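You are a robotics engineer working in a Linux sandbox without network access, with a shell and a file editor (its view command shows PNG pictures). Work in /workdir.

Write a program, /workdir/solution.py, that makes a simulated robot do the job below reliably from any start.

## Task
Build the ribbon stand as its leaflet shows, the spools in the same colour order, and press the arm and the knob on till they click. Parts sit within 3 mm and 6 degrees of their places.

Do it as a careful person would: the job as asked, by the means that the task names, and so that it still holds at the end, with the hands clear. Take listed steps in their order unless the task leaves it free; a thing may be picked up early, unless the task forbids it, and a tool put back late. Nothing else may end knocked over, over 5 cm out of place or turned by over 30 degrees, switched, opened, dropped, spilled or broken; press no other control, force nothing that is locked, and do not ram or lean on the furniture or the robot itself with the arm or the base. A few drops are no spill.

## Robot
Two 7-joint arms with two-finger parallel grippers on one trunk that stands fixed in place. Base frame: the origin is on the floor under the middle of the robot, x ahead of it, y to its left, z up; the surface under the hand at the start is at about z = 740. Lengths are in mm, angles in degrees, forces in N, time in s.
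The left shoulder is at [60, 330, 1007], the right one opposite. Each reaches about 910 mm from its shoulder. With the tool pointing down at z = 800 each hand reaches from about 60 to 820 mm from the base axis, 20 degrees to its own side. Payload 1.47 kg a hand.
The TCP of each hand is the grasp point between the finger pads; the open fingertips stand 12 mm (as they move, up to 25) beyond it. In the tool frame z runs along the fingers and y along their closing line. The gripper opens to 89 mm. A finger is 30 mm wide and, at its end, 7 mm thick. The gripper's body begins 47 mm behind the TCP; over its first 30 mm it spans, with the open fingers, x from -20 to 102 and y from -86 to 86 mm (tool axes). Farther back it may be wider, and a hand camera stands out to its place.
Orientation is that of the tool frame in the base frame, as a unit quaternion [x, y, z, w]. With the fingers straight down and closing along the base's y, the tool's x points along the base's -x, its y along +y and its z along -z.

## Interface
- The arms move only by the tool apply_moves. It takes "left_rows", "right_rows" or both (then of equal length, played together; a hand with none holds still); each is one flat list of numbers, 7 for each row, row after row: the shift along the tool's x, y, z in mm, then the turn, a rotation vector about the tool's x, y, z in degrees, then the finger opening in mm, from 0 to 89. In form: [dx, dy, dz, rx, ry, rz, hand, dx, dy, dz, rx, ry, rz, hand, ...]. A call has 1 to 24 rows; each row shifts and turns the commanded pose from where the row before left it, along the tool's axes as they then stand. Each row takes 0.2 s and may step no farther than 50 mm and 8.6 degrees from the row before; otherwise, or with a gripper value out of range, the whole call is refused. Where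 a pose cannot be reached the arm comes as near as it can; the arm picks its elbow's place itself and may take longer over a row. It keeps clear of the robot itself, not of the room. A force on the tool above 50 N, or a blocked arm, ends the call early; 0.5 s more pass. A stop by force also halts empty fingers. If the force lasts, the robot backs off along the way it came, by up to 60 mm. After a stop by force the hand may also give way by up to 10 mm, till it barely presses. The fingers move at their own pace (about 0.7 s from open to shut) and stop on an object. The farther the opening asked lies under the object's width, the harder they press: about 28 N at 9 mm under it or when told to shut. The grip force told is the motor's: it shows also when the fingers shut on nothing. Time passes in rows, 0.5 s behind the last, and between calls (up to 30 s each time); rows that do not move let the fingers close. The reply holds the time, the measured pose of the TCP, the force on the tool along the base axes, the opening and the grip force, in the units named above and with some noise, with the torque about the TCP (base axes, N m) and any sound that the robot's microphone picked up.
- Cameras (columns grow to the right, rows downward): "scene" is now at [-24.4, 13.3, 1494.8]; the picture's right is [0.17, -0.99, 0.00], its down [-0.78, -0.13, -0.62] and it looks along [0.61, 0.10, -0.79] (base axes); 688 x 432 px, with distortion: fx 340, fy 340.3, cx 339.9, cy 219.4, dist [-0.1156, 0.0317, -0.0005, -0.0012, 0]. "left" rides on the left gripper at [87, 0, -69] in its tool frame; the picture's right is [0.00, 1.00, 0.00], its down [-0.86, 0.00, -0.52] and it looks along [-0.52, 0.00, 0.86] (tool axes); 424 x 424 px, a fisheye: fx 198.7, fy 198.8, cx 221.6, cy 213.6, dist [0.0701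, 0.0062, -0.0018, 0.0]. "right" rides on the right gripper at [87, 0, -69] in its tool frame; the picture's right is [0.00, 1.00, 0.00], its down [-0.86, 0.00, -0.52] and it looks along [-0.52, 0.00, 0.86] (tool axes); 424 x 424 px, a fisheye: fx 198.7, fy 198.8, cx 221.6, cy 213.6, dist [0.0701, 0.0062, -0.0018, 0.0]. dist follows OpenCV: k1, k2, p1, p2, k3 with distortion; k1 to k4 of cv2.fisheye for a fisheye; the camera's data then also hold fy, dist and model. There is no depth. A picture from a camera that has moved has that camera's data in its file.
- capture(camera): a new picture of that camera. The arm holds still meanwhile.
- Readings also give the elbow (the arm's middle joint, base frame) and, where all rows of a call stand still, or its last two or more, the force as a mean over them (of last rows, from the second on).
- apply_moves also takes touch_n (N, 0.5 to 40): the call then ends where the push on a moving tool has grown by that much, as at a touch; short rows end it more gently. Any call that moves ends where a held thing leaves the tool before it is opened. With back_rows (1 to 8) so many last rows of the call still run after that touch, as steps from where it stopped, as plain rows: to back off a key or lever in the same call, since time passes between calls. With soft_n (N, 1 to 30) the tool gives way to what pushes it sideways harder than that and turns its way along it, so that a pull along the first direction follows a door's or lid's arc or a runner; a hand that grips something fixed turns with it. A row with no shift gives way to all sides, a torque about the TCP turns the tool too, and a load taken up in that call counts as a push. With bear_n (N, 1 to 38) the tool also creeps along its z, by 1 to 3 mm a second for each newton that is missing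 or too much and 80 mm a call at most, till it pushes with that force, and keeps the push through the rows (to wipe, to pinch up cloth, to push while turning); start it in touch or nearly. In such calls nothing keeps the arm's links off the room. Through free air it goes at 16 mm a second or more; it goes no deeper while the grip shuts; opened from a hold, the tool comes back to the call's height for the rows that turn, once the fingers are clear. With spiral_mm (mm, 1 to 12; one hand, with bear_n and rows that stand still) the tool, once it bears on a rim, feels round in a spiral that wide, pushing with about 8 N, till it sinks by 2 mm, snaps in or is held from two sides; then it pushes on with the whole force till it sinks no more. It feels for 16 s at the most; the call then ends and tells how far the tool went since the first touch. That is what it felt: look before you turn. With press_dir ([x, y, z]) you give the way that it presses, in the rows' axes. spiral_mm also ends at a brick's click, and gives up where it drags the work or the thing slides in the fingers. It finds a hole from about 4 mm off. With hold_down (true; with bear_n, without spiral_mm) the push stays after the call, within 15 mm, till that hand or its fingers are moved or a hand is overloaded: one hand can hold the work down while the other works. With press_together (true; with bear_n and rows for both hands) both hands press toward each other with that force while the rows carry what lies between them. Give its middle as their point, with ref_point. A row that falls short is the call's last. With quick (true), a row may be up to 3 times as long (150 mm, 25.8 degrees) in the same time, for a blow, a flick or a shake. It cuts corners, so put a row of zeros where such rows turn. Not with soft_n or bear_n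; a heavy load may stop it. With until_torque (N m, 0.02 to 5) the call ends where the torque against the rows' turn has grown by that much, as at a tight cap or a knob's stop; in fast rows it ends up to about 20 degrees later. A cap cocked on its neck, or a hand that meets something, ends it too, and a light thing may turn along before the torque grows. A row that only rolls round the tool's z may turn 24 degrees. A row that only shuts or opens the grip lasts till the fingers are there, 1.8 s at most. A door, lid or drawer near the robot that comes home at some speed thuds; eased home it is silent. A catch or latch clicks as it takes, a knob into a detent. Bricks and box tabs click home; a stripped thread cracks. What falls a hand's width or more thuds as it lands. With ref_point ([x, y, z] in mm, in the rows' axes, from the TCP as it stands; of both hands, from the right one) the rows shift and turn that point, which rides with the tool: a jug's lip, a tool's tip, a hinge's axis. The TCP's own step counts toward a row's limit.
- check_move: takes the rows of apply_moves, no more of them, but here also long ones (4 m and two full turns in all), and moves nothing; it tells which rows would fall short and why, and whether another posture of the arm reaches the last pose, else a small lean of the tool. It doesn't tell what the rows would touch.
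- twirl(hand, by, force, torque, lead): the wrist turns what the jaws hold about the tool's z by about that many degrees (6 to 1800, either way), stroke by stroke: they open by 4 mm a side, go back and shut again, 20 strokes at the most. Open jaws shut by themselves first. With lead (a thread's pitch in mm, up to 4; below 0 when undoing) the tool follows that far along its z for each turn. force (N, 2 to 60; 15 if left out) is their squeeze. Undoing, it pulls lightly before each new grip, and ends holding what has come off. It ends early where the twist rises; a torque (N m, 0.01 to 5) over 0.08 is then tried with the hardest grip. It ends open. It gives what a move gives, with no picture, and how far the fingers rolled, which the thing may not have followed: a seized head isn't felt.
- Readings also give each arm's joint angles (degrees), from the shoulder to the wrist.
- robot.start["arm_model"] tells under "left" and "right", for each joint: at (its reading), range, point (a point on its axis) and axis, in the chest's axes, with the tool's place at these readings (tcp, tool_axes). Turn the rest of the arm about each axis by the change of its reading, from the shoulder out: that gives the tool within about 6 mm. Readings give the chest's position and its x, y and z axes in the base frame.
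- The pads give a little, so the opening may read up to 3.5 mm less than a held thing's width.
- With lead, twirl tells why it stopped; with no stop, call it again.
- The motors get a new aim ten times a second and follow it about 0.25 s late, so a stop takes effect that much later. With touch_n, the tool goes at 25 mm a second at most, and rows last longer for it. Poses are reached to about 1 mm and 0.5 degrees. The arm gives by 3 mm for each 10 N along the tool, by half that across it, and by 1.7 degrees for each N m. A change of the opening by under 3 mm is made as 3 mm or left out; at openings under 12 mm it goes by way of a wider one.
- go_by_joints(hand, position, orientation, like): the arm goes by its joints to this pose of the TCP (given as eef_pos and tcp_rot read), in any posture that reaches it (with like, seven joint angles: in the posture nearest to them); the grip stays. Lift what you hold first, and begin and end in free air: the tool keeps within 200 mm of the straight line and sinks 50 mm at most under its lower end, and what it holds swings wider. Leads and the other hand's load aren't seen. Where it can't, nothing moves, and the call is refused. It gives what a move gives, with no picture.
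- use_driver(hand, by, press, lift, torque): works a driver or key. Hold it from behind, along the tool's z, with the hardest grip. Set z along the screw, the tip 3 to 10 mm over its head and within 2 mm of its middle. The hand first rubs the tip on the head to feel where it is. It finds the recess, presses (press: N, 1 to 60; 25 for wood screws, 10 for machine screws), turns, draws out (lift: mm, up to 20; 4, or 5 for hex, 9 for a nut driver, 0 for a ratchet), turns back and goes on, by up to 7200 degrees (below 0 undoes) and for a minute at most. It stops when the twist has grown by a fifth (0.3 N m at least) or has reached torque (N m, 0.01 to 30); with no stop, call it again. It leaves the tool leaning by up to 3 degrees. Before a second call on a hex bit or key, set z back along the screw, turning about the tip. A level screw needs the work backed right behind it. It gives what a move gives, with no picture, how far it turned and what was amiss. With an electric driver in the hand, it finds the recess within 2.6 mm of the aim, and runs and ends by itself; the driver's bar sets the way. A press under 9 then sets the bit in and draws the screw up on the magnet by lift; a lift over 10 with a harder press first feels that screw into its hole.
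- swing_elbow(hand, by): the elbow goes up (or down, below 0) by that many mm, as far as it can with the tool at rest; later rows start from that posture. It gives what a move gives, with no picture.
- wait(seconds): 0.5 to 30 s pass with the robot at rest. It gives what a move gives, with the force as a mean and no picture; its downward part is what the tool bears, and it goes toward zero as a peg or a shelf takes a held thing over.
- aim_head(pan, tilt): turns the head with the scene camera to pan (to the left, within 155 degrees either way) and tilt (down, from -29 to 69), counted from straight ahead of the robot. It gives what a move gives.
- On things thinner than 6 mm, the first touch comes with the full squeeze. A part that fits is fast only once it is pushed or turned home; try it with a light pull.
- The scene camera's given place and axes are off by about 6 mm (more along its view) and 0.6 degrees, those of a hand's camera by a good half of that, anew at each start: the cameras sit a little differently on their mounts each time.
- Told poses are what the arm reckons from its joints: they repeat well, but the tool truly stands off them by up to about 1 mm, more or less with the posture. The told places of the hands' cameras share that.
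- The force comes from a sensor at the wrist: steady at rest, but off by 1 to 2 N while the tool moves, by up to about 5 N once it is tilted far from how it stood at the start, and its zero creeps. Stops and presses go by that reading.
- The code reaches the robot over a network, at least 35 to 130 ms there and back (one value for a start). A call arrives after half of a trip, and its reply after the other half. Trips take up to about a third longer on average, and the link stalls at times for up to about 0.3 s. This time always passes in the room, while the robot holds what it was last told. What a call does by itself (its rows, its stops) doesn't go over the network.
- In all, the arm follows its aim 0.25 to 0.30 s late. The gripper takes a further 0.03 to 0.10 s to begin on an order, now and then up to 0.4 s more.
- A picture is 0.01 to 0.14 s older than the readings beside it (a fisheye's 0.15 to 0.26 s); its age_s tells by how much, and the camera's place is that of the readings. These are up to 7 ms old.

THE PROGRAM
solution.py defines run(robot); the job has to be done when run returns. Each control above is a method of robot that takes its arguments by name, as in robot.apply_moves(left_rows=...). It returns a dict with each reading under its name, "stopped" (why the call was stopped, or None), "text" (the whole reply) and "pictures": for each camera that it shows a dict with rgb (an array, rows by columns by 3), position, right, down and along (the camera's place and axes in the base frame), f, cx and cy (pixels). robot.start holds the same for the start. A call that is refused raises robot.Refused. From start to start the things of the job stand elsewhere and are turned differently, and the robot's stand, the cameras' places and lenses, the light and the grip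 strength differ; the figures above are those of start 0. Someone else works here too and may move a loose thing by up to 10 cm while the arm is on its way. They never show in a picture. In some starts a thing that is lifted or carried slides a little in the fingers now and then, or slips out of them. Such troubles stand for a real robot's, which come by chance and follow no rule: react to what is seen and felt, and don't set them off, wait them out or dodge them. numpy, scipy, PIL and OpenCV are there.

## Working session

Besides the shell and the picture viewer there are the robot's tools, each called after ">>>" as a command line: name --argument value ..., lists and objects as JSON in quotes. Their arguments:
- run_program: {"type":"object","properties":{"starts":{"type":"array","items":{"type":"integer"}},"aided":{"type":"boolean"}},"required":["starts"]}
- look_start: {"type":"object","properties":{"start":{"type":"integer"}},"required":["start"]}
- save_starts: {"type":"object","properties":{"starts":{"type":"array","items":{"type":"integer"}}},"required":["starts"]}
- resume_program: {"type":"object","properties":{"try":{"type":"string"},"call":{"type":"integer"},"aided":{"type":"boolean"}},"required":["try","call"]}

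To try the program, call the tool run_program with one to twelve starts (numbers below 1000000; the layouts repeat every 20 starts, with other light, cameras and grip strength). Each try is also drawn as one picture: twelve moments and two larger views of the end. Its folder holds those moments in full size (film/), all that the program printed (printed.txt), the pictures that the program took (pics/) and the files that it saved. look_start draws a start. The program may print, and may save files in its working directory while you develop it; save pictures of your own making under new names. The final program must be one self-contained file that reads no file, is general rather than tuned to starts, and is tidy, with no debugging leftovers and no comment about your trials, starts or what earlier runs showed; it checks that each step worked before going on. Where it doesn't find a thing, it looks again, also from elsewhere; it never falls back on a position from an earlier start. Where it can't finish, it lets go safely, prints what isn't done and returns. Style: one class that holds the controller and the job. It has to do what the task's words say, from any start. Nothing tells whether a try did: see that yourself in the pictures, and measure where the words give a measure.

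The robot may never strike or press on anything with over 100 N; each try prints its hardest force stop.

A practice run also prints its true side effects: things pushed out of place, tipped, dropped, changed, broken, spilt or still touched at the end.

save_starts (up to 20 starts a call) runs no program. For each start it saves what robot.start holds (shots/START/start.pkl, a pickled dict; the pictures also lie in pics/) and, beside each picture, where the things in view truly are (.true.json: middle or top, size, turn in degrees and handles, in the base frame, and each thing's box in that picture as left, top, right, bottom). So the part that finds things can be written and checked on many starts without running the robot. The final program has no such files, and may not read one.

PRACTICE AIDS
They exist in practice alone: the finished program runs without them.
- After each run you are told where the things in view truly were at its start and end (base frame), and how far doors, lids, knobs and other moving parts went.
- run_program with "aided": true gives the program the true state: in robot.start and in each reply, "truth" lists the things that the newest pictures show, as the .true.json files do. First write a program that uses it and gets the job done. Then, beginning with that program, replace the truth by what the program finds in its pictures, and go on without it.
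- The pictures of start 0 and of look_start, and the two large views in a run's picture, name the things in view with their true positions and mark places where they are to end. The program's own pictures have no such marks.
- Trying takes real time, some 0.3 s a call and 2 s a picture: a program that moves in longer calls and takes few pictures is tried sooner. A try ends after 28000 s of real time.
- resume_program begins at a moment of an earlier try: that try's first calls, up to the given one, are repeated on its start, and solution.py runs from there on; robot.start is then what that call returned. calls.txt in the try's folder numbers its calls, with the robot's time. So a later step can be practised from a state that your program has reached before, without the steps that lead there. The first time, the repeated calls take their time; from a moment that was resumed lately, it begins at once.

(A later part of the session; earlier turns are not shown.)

>>> run_program --starts '[9,10,13,14,15,16,17,18,19]' --aided true

```text
start 9: the program ran to its end; ended at 858 s after 736 calls; force stops 0; side effects: none; picture: runs/027_start9/film.png
truly, at the start (base frame, mm): ribbon stand plinth middle [622.0, 4.0, 754.0], turned -106.0 degrees; ribbon stand upright middle [644.0, 261.0, 751.0], turned 159.0 degrees; satin ribbon spool middle [565.0, 360.0, 750.0], turned 49.0 degrees; satin ribbon spool middle [605.0, 474.0, 750.0], turned 114.0 degrees; satin ribbon spool middle [667.0, 365.0, 750.0], turned 119.0 degrees; satin ribbon spool middle [460.0, 342.0, 750.0], turned -56.0 degrees; satin ribbon spool middle [531.0, 221.0, 750.0], turned 93.0 degrees; ribbon stand arm middle [445.0, 68.0, 760.0], turned -16.0 degrees; ribbon stand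 knob middle [515.0, 149.0, 750.0], turned -87.0 degrees; dowel rest middle [445.0, 62.0, 750.0], turned -106.0 degrees; pressure cup middle [482.0, -155.0, 747.0], turned -90.0 degrees; waxer thumb nut middle [482.0, -235.0, 747.0], turned -90.0 degrees; worn wax ring middle [482.0, -315.0, 748.0], turned -90.0 degrees; ribbon stand leaflet middle [821.0, 185.0, 873.0], turned -90.0 degrees
truly, at the end (base frame, mm): ribbon stand plinth middle [603.0, 63.0, 754.0], turned 90.0 degrees; ribbon stand upright middle [604.0, -2.0, 803.0], turned -92.0 degrees; satin ribbon spool middle [604.0, 27.0, 834.0], turned -1.0 degrees; satin ribbon spool middle [604.0, 47.0, 833.0], turned -158.0 degrees; satin ribbon spool middle [604.0, 68.0, 832.0], turned -177.0 degrees; satin ribbon spool middle [603.0, 88.0, 832.0], turned 3.0 degrees; satin ribbon spool middle [603.0, 109.0, 831.0], turned -158.0 degrees; ribbon stand knob middle [603.0, 132.0, 832.0], turned 1.0 degrees; scrap tray middle [492.0, -445.0, 753.0], turned -90.0 degrees; worn wax ring middle [482.0, -315.0, 748.0], turned -90.0 degrees; waxer thumb nut middle [482.0, -235.0, 747.0], turned -90.0 degrees; new wax ring middle [592.0, -385.0, 748.0], turned -90.0 degrees; pressure cup middle [482.0, -155.0, 747.0], turned -90.0 degrees; dowel rest middle [444.0, 62.0, 750.0], turned -106.0 degrees
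The ribbon stand is built.
done ['plinth', 'upright', 'arm', 'red', 'yellow', 'green', 'blue', 'purple', 'knob'] calls 736 cpu 43

start 10: the program ran to its end; ended at 903 s after 734 calls; force stops 0; side effects: none; picture: runs/027_start10/film.png
truly, at the start (base frame, mm): ribbon stand plinth middle [620.0, 76.0, 754.0], turned -88.0 degrees; ribbon stand upright middle [651.0, 249.0, 751.0], turned -76.0 degrees; satin ribbon spool middle [588.0, 514.0, 750.0], turned -73.0 degrees; satin ribbon spool middle [721.0, 514.0, 750.0], turned -164.0 degrees; satin ribbon spool middle [544.0, 319.0, 750.0], turned -178.0 degrees; satin ribbon spool middle [493.0, 430.0, 750.0], turned 136.0 degrees; satin ribbon spool middle [503.0, 525.0, 750.0], turned 102.0 degrees; ribbon stand arm middle [508.0, 183.0, 760.0], turned -29.0 degrees; ribbon stand knob middle [465.0, 321.0, 750.0], turned -16.0 degrees; pressure cup middle [532.0, -105.0, 747.0], turned -90.0 degrees; dowel rest middle [506.0, 178.0, 750.0], turned -119.0 degrees; waxer thumb nut middle [532.0, -185.0, 747.0], turned -90.0 degrees; worn wax ring middle [532.0, -265.0, 748.0], turned -90.0 degrees
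truly, at the end (base frame, mm): ribbon stand plinth middle [611.0, 66.0, 754.0], turned 90.0 degrees; ribbon stand upright middle [612.0, 2.0, 804.0], turned -115.0 degrees; satin ribbon spool middle [612.0, 30.0, 834.0], turned 8.0 degrees; satin ribbon spool middle [612.0, 51.0, 833.0], turned 178.0 degrees; satin ribbon spool middle [612.0, 71.0, 833.0], turned -180.0 degrees; satin ribbon spool middle [612.0, 92.0, 832.0], turned -179.0 degrees; satin ribbon spool middle [612.0, 113.0, 831.0], turned -174.0 degrees; ribbon stand knob middle [612.0, 135.0, 832.0], turned 1.0 degrees; scrap tray middle [542.0, -395.0, 753.0], turned -90.0 degrees; dowel rest middle [506.0, 178.0, 750.0], turned -119.0 degrees; worn wax ring middle [532.0, -265.0, 748.0], turned -90.0 degrees; waxer thumb nut middle [532.0, -185.0, 747.0], turned -90.0 degrees; new wax ring middle [642.0, -335.0, 748.0], turned -90.0 degrees
The ribbon stand is built.
done ['plinth', 'upright', 'arm', 'red', 'yellow', 'green', 'blue', 'purple', 'knob'] calls 734 cpu 41

start 13: the program ran to its end; ended at 1226 s after 1003 calls; force stops 0; side effects: none; picture: runs/027_start13/film.png
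truly, at the start (base frame, mm): ribbon stand plinth middle [610.0, -62.0, 754.0], turned -79.0 degrees; ribbon stand upright middle [513.0, 201.0, 751.0], turned 113.0 degrees; satin ribbon spool middle [673.0, 331.0, 750.0], turned 68.0 degrees; satin ribbon spool middle [408.0, 349.0, 750.0], turned 16.0 degrees; satin ribbon spool middle [639.0, 139.0, 750.0], turned 13.0 degrees; satin ribbon spool middle [419.0, 216.0, 750.0], turned 22.0 degrees; satin ribbon spool middle [523.0, 390.0, 750.0], turned -21.0 degrees; ribbon stand arm middle [462.0, 51.0, 760.0], turned 16.0 degrees; ribbon stand knob middle [597.0, 279.0, 750.0], turned 102.0 degrees; dowel rest middle [465.0, 46.0, 750.0], turned -74.0 degrees; pressure cup middle [482.0, -255.0, 747.0], turned -90.0 degrees; waxer thumb nut middle [482.0, -335.0, 747.0], turned -90.0 degrees
truly, at the end (base frame, mm): ribbon stand plinth middle [576.0, -10.0, 754.0], turned 80.0 degrees; ribbon stand upright middle [565.0, -73.0, 803.0], turned -100.0 degrees; satin ribbon spool middle [570.0, -46.0, 834.0], turned -80.0 degrees; satin ribbon spool middle [573.0, -26.0, 833.0], turned -10.0 degrees; satin ribbon spool middle [577.0, -5.0, 832.0], turned 174.0 degrees; satin ribbon spool middle [580.0, 15.0, 832.0], turned -13.0 degrees; satin ribbon spool middle [584.0, 35.0, 831.0], turned -10.0 degrees; ribbon stand knob middle [588.0, 58.0, 832.0], turned 173.0 degrees; worn wax ring middle [482.0, -415.0, 748.0], turned -90.0 degrees; waxer thumb nut middle [482.0, -335.0, 747.0], turned -90.0 degrees; pressure cup middle [482.0, -255.0, 747.0], turned -90.0 degrees; scrap tray middle [492.0, -545.0, 753.0], turned -90.0 degrees; new wax ring middle [592.0, -485.0, 748.0], turned -90.0 degrees;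 dowel rest middle [465.0, 46.0, 750.0], turned -74.0 degrees
Trouble: the plinth slipped out of the fingers.
Trouble: the green slipped out of the fingers.
Trouble: the blue slipped out of the fingers.
The ribbon stand is built.
done ['plinth', 'upright', 'arm', 'red', 'yellow', 'green', 'blue', 'purple', 'knob'] calls 1003 cpu 155

start 14: the program ran to its end; ended at 6268 s after 4993 calls; force stops 0; side effects: none; picture: runs/027_start14/film.png
truly, at the start (base frame, mm): ribbon stand plinth middle [633.0, -55.0, 754.0], turned -65.0 degrees; ribbon stand upright middle [624.0, 133.0, 751.0], turned -160.0 degrees; satin ribbon spool middle [557.0, 456.0, 750.0], turned 119.0 degrees; satin ribbon spool middle [667.0, 418.0, 750.0], turned -154.0 degrees; satin ribbon spool middle [682.0, 234.0, 750.0], turned -147.0 degrees; satin ribbon spool middle [518.0, 348.0, 750.0], turned -48.0 degrees; satin ribbon spool middle [572.0, 223.0, 750.0], turned 81.0 degrees; ribbon stand arm middle [492.0, -33.0, 760.0], turned -18.0 degrees; ribbon stand knob middle [649.0, 345.0, 750.0], turned -154.0 degrees; dowel rest middle [491.0, -39.0, 750.0], turned -108.0 degrees; pressure cup middle [532.0, -205.0, 747.0], turned -90.0 degrees; waxer thumb nut middle [532.0, -285.0, 747.0], turned -90.0 degrees
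truly, at the end (base frame, mm): ribbon stand plinth middle [636.0, -18.0, 754.0], turned 77.0 degrees; ribbon stand upright middle [622.0, -81.0, 803.0], turned -103.0 degrees; satin ribbon spool middle [629.0, -52.0, 834.0], turned 170.0 degrees; satin ribbon spool middle [634.0, -29.0, 833.0], turned 166.0 degrees; satin ribbon spool middle [638.0, -9.0, 832.0], turned 166.0 degrees; satin ribbon spool middle [643.0, 10.0, 831.0], turned -10.0 degrees; satin ribbon spool middle [647.0, 30.0, 831.0], turned -175.0 degrees; ribbon stand arm middle [636.0, -18.0, 834.0], turned -180.0 degrees; ribbon stand knob middle [642.0, 119.0, 750.0], turned 96.0 degrees; worn wax ring middle [532.0, -365.0, 748.0], turned -90.0 degrees; scrap tray middle [542.0, -495.0, 753.0], turned -90.0 degrees; waxer thumb nut middle [532.0, -285.0, 747.0], turned -90.0 degrees; pressure cup middle [532.0, -205.0, 747.0], turned -90.0 degrees; new wax ring middle [642.0, -435.0, 748.0], turned -90.0 degrees
Trouble: the knob is not on the stand.
Trouble: the left hand met something.
Trouble: the knob is not on the stand.
Trouble: the knob is not on the stand.
Trouble: the knob is not on the stand.
Trouble: the knob does not go on.
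Trouble: the knob does not go on.
Trouble: the knob does not go on.
Trouble: the knob does not go on.
Trouble: the knob does not go on.
Trouble: the knob does not go on.
Trouble: the knob does not go on.
Trouble: the knob does not go on.
Trouble: the knob does not go on.
Trouble: the knob does not go on.
Trouble: the knob does not go on.
Not done: knob.
done ['plinth', 'upright', 'arm', 'red', 'yellow', 'green', 'blue', 'purple'] calls 4993 cpu 663

start 15: the program ran to its end; ended at 1151 s after 922 calls; force stops 0; side effects: none; picture: runs/027_start15/film.png
truly, at the start (base frame, mm): ribbon stand plinth middle [461.0, -4.0, 754.0], turned 56.0 degrees; ribbon stand upright middle [412.0, 222.0, 751.0], turned -66.0 degrees; satin ribbon spool middle [363.0, 463.0, 750.0], turned 78.0 degrees; satin ribbon spool middle [517.0, 420.0, 750.0], turned -18.0 degrees; satin ribbon spool middle [527.0, 330.0, 750.0], turned 3.0 degrees; satin ribbon spool middle [294.0, 252.0, 750.0], turned 95.0 degrees; satin ribbon spool middle [403.0, 348.0, 750.0], turned -124.0 degrees; ribbon stand arm middle [285.0, 18.0, 760.0], turned 32.0 degrees; ribbon stand knob middle [490.0, 505.0, 750.0], turned -132.0 degrees; ribbon stand leaflet middle [672.0, 156.0, 873.0], turned -90.0 degrees; dowel rest middle [289.0, 14.0, 750.0], turned -58.0 degrees; pressure cup middle [332.0, -155.0, 747.0], turned -90.0 degrees; waxer thumb nut middle [332.0, -235.0, 747.0], turned -90.0 degrees; yarn waxer leaflet middle [671.0, -295.0, 873.0], turned -90.0 degrees; worn wax ring middle [332.0, -315.0, 748.0], turned -90.0 degrees
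truly, at the end (base frame, mm): ribbon stand plinth middle [481.0, 12.0, 754.0], turned 80.0 degrees; ribbon stand upright middle [471.0, -52.0, 803.0], turned -109.0 degrees; satin ribbon spool middle [476.0, -25.0, 834.0], turned -38.0 degrees; satin ribbon spool middle [479.0, -4.0, 833.0], turned -10.0 degrees; satin ribbon spool middle [483.0, 17.0, 832.0], turned -11.0 degrees; satin ribbon spool middle [486.0, 36.0, 832.0], turned 174.0 degrees; satin ribbon spool middle [490.0, 56.0, 831.0], turned 162.0 degrees; ribbon stand knob middle [494.0, 80.0, 832.0], turned 167.0 degrees; scrap tray middle [342.0, -445.0, 753.0], turned -90.0 degrees; new wax ring middle [442.0, -385.0, 748.0], turned -90.0 degrees; worn wax ring middle [332.0, -315.0, 748.0], turned -90.0 degrees; waxer thumb nut middle [332.0, -235.0, 747.0], turned -90.0 degrees; ribbon stand leaflet middle [672.0, 156.0, 873.0], turned -90.0 degrees; yarn waxer leaflet middle [671.0, -295.0, 873.0], turned -90.0 degrees; pressure cup middle [332.0, -155.0, 747.0], turned -90.0 degrees
Trouble: the upright slipped out of the fingers.
The ribbon stand is built.
done ['plinth', 'upright', 'arm', 'red', 'yellow', 'green', 'blue', 'purple', 'knob'] calls 922 cpu 87

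start 16: the program ran to its end; ended at 904 s after 762 calls; force stops 0; side effects: none; picture: runs/027_start16/film.png
truly, at the start (base frame, mm): ribbon stand plinth middle [661.0, -57.0, 754.0], turned 55.0 degrees; ribbon stand upright middle [527.0, 192.0, 751.0], turned 90.0 degrees; satin ribbon spool middle [607.0, 410.0, 750.0], turned -85.0 degrees; satin ribbon spool middle [716.0, 234.0, 750.0], turned 26.0 degrees; satin ribbon spool middle [706.0, 114.0, 750.0], turned -144.0 degrees; satin ribbon spool middle [487.0, 415.0, 750.0], turned 65.0 degrees; satin ribbon spool middle [606.0, 227.0, 750.0], turned -81.0 degrees; ribbon stand arm middle [494.0, -2.0, 760.0], turned 1.0 degrees; ribbon stand knob middle [571.0, 345.0, 750.0], turned -129.0 degrees; dowel rest middle [495.0, -8.0, 750.0], turned -89.0 degrees; pressure cup middle [532.0, -205.0, 747.0], turned -90.0 degrees; ribbon stand leaflet middle [879.0, 150.0, 873.0], turned -89.0 degrees; waxer thumb nut middle [532.0, -285.0, 747.0], turned -90.0 degrees
truly, at the end (base frame, mm): ribbon stand plinth middle [624.0, -11.0, 754.0], turned 78.0 degrees; ribbon stand upright middle [612.0, -74.0, 803.0], turned -115.0 degrees; satin ribbon spool middle [617.0, -47.0, 834.0], turned -5.0 degrees; satin ribbon spool middle [621.0, -27.0, 833.0], turned -14.0 degrees; satin ribbon spool middle [626.0, -8.0, 832.0], turned -12.0 degrees; satin ribbon spool middle [629.0, 13.0, 832.0], turned -18.0 degrees; satin ribbon spool middle [634.0, 34.0, 831.0], turned -4.0 degrees; ribbon stand knob middle [639.0, 56.0, 832.0], turned 165.0 degrees; worn wax ring middle [532.0, -365.0, 748.0], turned -90.0 degrees; scrap tray middle [542.0, -495.0, 753.0], turned -90.0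 degrees; waxer thumb nut middle [532.0, -285.0, 747.0], turned -90.0 degrees; pressure cup middle [532.0, -205.0, 747.0], turned -90.0 degrees; new wax ring middle [642.0, -435.0, 748.0], turned -90.0 degrees
The ribbon stand is built.
done ['plinth', 'upright', 'arm', 'red', 'yellow', 'green', 'blue', 'purple', 'knob'] calls 762 cpu 41

start 17: the program ran to its end; ended at 779 s after 673 calls; force stops 0; side effects: none; picture: runs/027_start17/film.png
truly, at the start (base frame, mm): ribbon stand plinth middle [627.0, -6.0, 754.0], turned -78.0 degrees; ribbon stand upright middle [582.0, 155.0, 751.0], turned -177.0 degrees; satin ribbon spool middle [573.0, 250.0, 750.0], turned 20.0 degrees; satin ribbon spool middle [751.0, 347.0, 750.0], turned 125.0 degrees; satin ribbon spool middle [658.0, 247.0, 750.0], turned -95.0 degrees; satin ribbon spool middle [446.0, 137.0, 750.0], turned -43.0 degrees; satin ribbon spool middle [428.0, 318.0, 750.0], turned 27.0 degrees; ribbon stand arm middle [440.0, -11.0, 760.0], turned -31.0 degrees; ribbon stand knob middle [574.0, 388.0, 750.0], turned -55.0 degrees; dowel rest middle [438.0, -16.0, 750.0], turned -121.0 degrees; pressure cup middle [482.0, -255.0, 747.0], turned -90.0 degrees; waxer thumb nut middle [482.0, -335.0, 747.0], turned -90.0 degrees; ribbon stand leaflet middle [820.0, 66.0, 873.0], turned -93.0 degrees; worn wax ring middle [482.0, -415.0, 748.0], turned -90.0 degrees
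truly, at the end (base frame, mm): ribbon stand plinth middle [578.0, 12.0, 754.0], turned 89.0 degrees; ribbon stand upright middle [578.0, -53.0, 803.0], turned -91.0 degrees; satin ribbon spool middle [578.0, -24.0, 834.0], turned -3.0 degrees; satin ribbon spool middle [578.0, -4.0, 833.0], turned 10.0 degrees; satin ribbon spool middle [579.0, 16.0, 832.0], turned 10.0 degrees; satin ribbon spool middle [579.0, 37.0, 832.0], turned 0.0 degrees; satin ribbon spool middle [580.0, 58.0, 831.0], turned -2.0 degrees; ribbon stand knob middle [580.0, 81.0, 832.0], turned 2.0 degrees; worn wax ring middle [482.0, -415.0, 748.0], turned -90.0 degrees; waxer thumb nut middle [482.0, -335.0, 747.0], turned -90.0 degrees; pressure cup middle [482.0, -255.0, 747.0], turned -90.0 degrees; scrap tray middle [492.0, -545.0, 753.0], turned -90.0 degrees; new wax ring middle [592.0, -485.0, 748.0], turned -90.0 degrees
The ribbon stand is built.
done ['plinth', 'upright', 'arm', 'red', 'yellow', 'green', 'blue', 'purple', 'knob'] calls 673 cpu 43

start 18: the program ran to its end; ended at 832 s after 684 calls; force stops 0; side effects: none; picture: runs/027_start18/film.png
truly, at the start (base frame, mm): ribbon stand plinth middle [652.0, 20.0, 754.0], turned -144.0 degrees; ribbon stand upright middle [685.0, 221.0, 751.0], turned -68.0 degrees; satin ribbon spool middle [508.0, 414.0, 750.0], turned -160.0 degrees; satin ribbon spool middle [632.0, 487.0, 750.0], turned -63.0 degrees; satin ribbon spool middle [493.0, 324.0, 750.0], turned -54.0 degrees; satin ribbon spool middle [760.0, 440.0, 750.0], turned 168.0 degrees; satin ribbon spool middle [567.0, 222.0, 750.0], turned -97.0 degrees; ribbon stand arm middle [488.0, 73.0, 760.0], turned -25.0 degrees; ribbon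 stand knob middle [454.0, 205.0, 750.0], turned -7.0 degrees; dowel rest middle [486.0, 67.0, 750.0], turned -115.0 degrees; pressure cup middle [532.0, -155.0, 747.0], turned -90.0 degrees; waxer thumb nut middle [532.0, -235.0, 747.0], turned -90.0 degrees; worn wax ring middle [532.0, -315.0, 748.0], turned -90.0 degrees
truly, at the end (base frame, mm): ribbon stand plinth middle [604.0, 68.0, 754.0], turned 91.0 degrees; ribbon stand upright middle [605.0, 3.0, 803.0], turned -87.0 degrees; satin ribbon spool middle [605.0, 31.0, 834.0], turned -179.0 degrees; satin ribbon spool middle [604.0, 52.0, 833.0], turned 4.0 degrees; satin ribbon spool middle [604.0, 72.0, 832.0], turned 3.0 degrees; satin ribbon spool middle [604.0, 92.0, 832.0], turned 3.0 degrees; satin ribbon spool middle [603.0, 112.0, 831.0], turned -4.0 degrees; ribbon stand knob middle [603.0, 137.0, 832.0], turned 1.0 degrees; scrap tray middle [542.0, -445.0, 753.0], turned -90.0 degrees; worn wax ring middle [532.0, -315.0, 748.0], turned -90.0 degrees; waxer thumb nut middle [532.0, -235.0, 747.0], turned -90.0 degrees; new wax ring middle [642.0, -385.0, 748.0], turned -90.0 degrees; dowel rest middle [486.0, 67.0, 750.0], turned -115.0 degrees; pressure cup middle [532.0, -155.0, 747.0], turned -90.0 degrees
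The ribbon stand is built.
done ['plinth', 'upright', 'arm', 'red', 'yellow', 'green', 'blue', 'purple', 'knob'] calls 684 cpu 41

start 19: the program ran to its end; ended at 816 s after 698 calls; force stops 0; side effects: none; picture: runs/027_start19/film.png
truly, at the start (base frame, mm): ribbon stand plinth middle [602.0, 5.0, 754.0], turned 180.0 degrees; ribbon stand upright middle [654.0, 346.0, 751.0], turned 84.0 degrees; satin ribbon spool middle [657.0, 490.0, 750.0], turned -77.0 degrees; satin ribbon spool middle [488.0, 409.0, 750.0], turned -117.0 degrees; satin ribbon spool middle [562.0, 293.0, 750.0], turned -95.0 degrees; satin ribbon spool middle [461.0, 239.0, 750.0], turned -163.0 degrees; satin ribbon spool middle [623.0, 159.0, 750.0], turned 133.0 degrees; ribbon stand arm middle [436.0, 75.0, 760.0], turned -11.0 degrees; ribbon stand knob middle [577.0, 492.0, 750.0], turned -52.0 degrees; dowel rest middle [435.0, 69.0, 750.0], turned -101.0 degrees; pressure cup middle [482.0, -155.0, 747.0], turned -90.0 degrees; waxer thumb nut middle [482.0, -235.0, 747.0], turned -90.0 degrees
truly, at the end (base frame, mm): ribbon stand plinth middle [595.0, 9.0, 754.0], turned 80.0 degrees; ribbon stand upright middle [584.0, -54.0, 803.0], turned -100.0 degrees; satin ribbon spool middle [589.0, -27.0, 834.0], turned -3.0 degrees; satin ribbon spool middle [592.0, -6.0, 833.0], turned 165.0 degrees; satin ribbon spool middle [595.0, 14.0, 832.0], turned 1.0 degrees; satin ribbon spool middle [599.0, 34.0, 832.0], turned 169.0 degrees; satin ribbon spool middle [603.0, 55.0, 831.0], turned -8.0 degrees; ribbon stand knob middle [606.0, 77.0, 832.0], turned -8.0 degrees; scrap tray middle [492.0, -445.0, 753.0], turned -90.0 degrees;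 worn wax ring middle [482.0, -315.0, 748.0], turned -90.0 degrees; waxer thumb nut middle [482.0, -235.0, 747.0], turned -90.0 degrees; new wax ring middle [592.0, -385.0, 748.0], turned -90.0 degrees; pressure cup middle [482.0, -155.0, 747.0], turned -90.0 degrees; dowel rest middle [435.0, 69.0, 750.0], turned -101.0 degrees; ribbon stand leaflet middle [825.0, 262.0, 873.0], turned -89.0 degrees
The ribbon stand is built.
done ['plinth', 'upright', 'arm', 'red', 'yellow', 'green', 'blue', 'purple', 'knob'] calls 698 cpu 40
```

```bash
cd /workdir; N=700 dev/S 27 14; dev/L 27 14 'inspect|Trouble' | head -30 | cut -c1-200
```

```text
## 14:57 move_part plinth|f|f|Iu -0.06 s0.79|f|Ia 1.62 s0.66|262 push_home arm|heard 15.7|Ia 0.11 s0.73|f|Ir -0.76 s0.75|f|Iy -0.75 s0.76|f|Ig -1.12 s0.71|542 fT[1.9,-0.28]30.40|Ib 0.12 s0.75|605 fT[0.77,0]13.43|Ip -0.69 s0.64|671 fT[1.2,0]4.94|694  knob is not on the stand.|765 move_part knob|797  left hand met something.|882 move_part knob|f|1010  knob is not on the stand.|1111  knob is not on the stand.|1195  knob is not on the stand.|1273 move_part knob|1302!force on|1303!force on|1382 fF[0.79,-0.06]11.90|1405 fF[1.35,-0.47]11.10|1426 fF[-0.8,-0.36]11.00|1446 fF[2.14,-0.14]11.68|1472 fF[0.46,1.23]11.44|1496 fF[0.41,-1.67]11.55|1521 fF[-2.32,-0.28]10.71|1546 fF[3.63,-0.81]11.07|1547  knob does 
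 176 inspect upright short -0.06 sup [0.79,0.64] allow 0.00 upright err[0.4,2.3,0.1]t90
 262 inspect arm short 1.62 sup [0.66] allow 0.00 arm err[-0.6,-0.6,2.4]t94
 289 inspect arm short 0.11 sup [0.73] allow 0.00 arm err[-1.2,0.3,-0.3]t92
 356 inspect red short -0.76 sup [0.75,0.16,0.14] allow 0.00 red err[-0.2,1.4,0.2]t92
 424 inspect yellow short -0.75 sup [0.76,0.16,0.27,0.24] allow 0.53 yellow err[0.8,1.2,0.7]t92
 488 inspect green short -1.12 sup [0.71] allow 1.06 green err[-0.6,0.1,0.9]t92
 553 inspect blue short 0.12 sup [0.75] allow 1.85 blue err[-0.5,0.9,-0.3]t92
 616 inspect purple short -0.69 sup [0.64] allow 1.77 purple err[0.1,0.7,-0.3]t92
 694 PRINT Trouble: the knob is not on the stand.
 797 PRINT Trouble: the left hand met something.
1010 PRINT Trouble: the knob is not on the stand.
1111 PRINT Trouble: the knob is not on the stand.
1195 PRINT Trouble: the knob is not on the stand.
1547 PRINT Trouble: the knob does not go on.
1888 PRINT Trouble: the knob does not go on.
2251 PRINT Trouble: the knob does not go on.
2570 PRINT Trouble: the knob does not go on.
2913 PRINT Trouble: the knob does not go on.
3256 PRINT Trouble: the knob does not go on.
3601 PRINT Trouble: the knob does not go on.
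3932 PRINT Trouble: the knob does not go on.
4292 PRINT Trouble: the knob does not go on.
4619 PRINT Trouble: the knob does not go on.
4950 PRINT Trouble: the knob does not go on.
```

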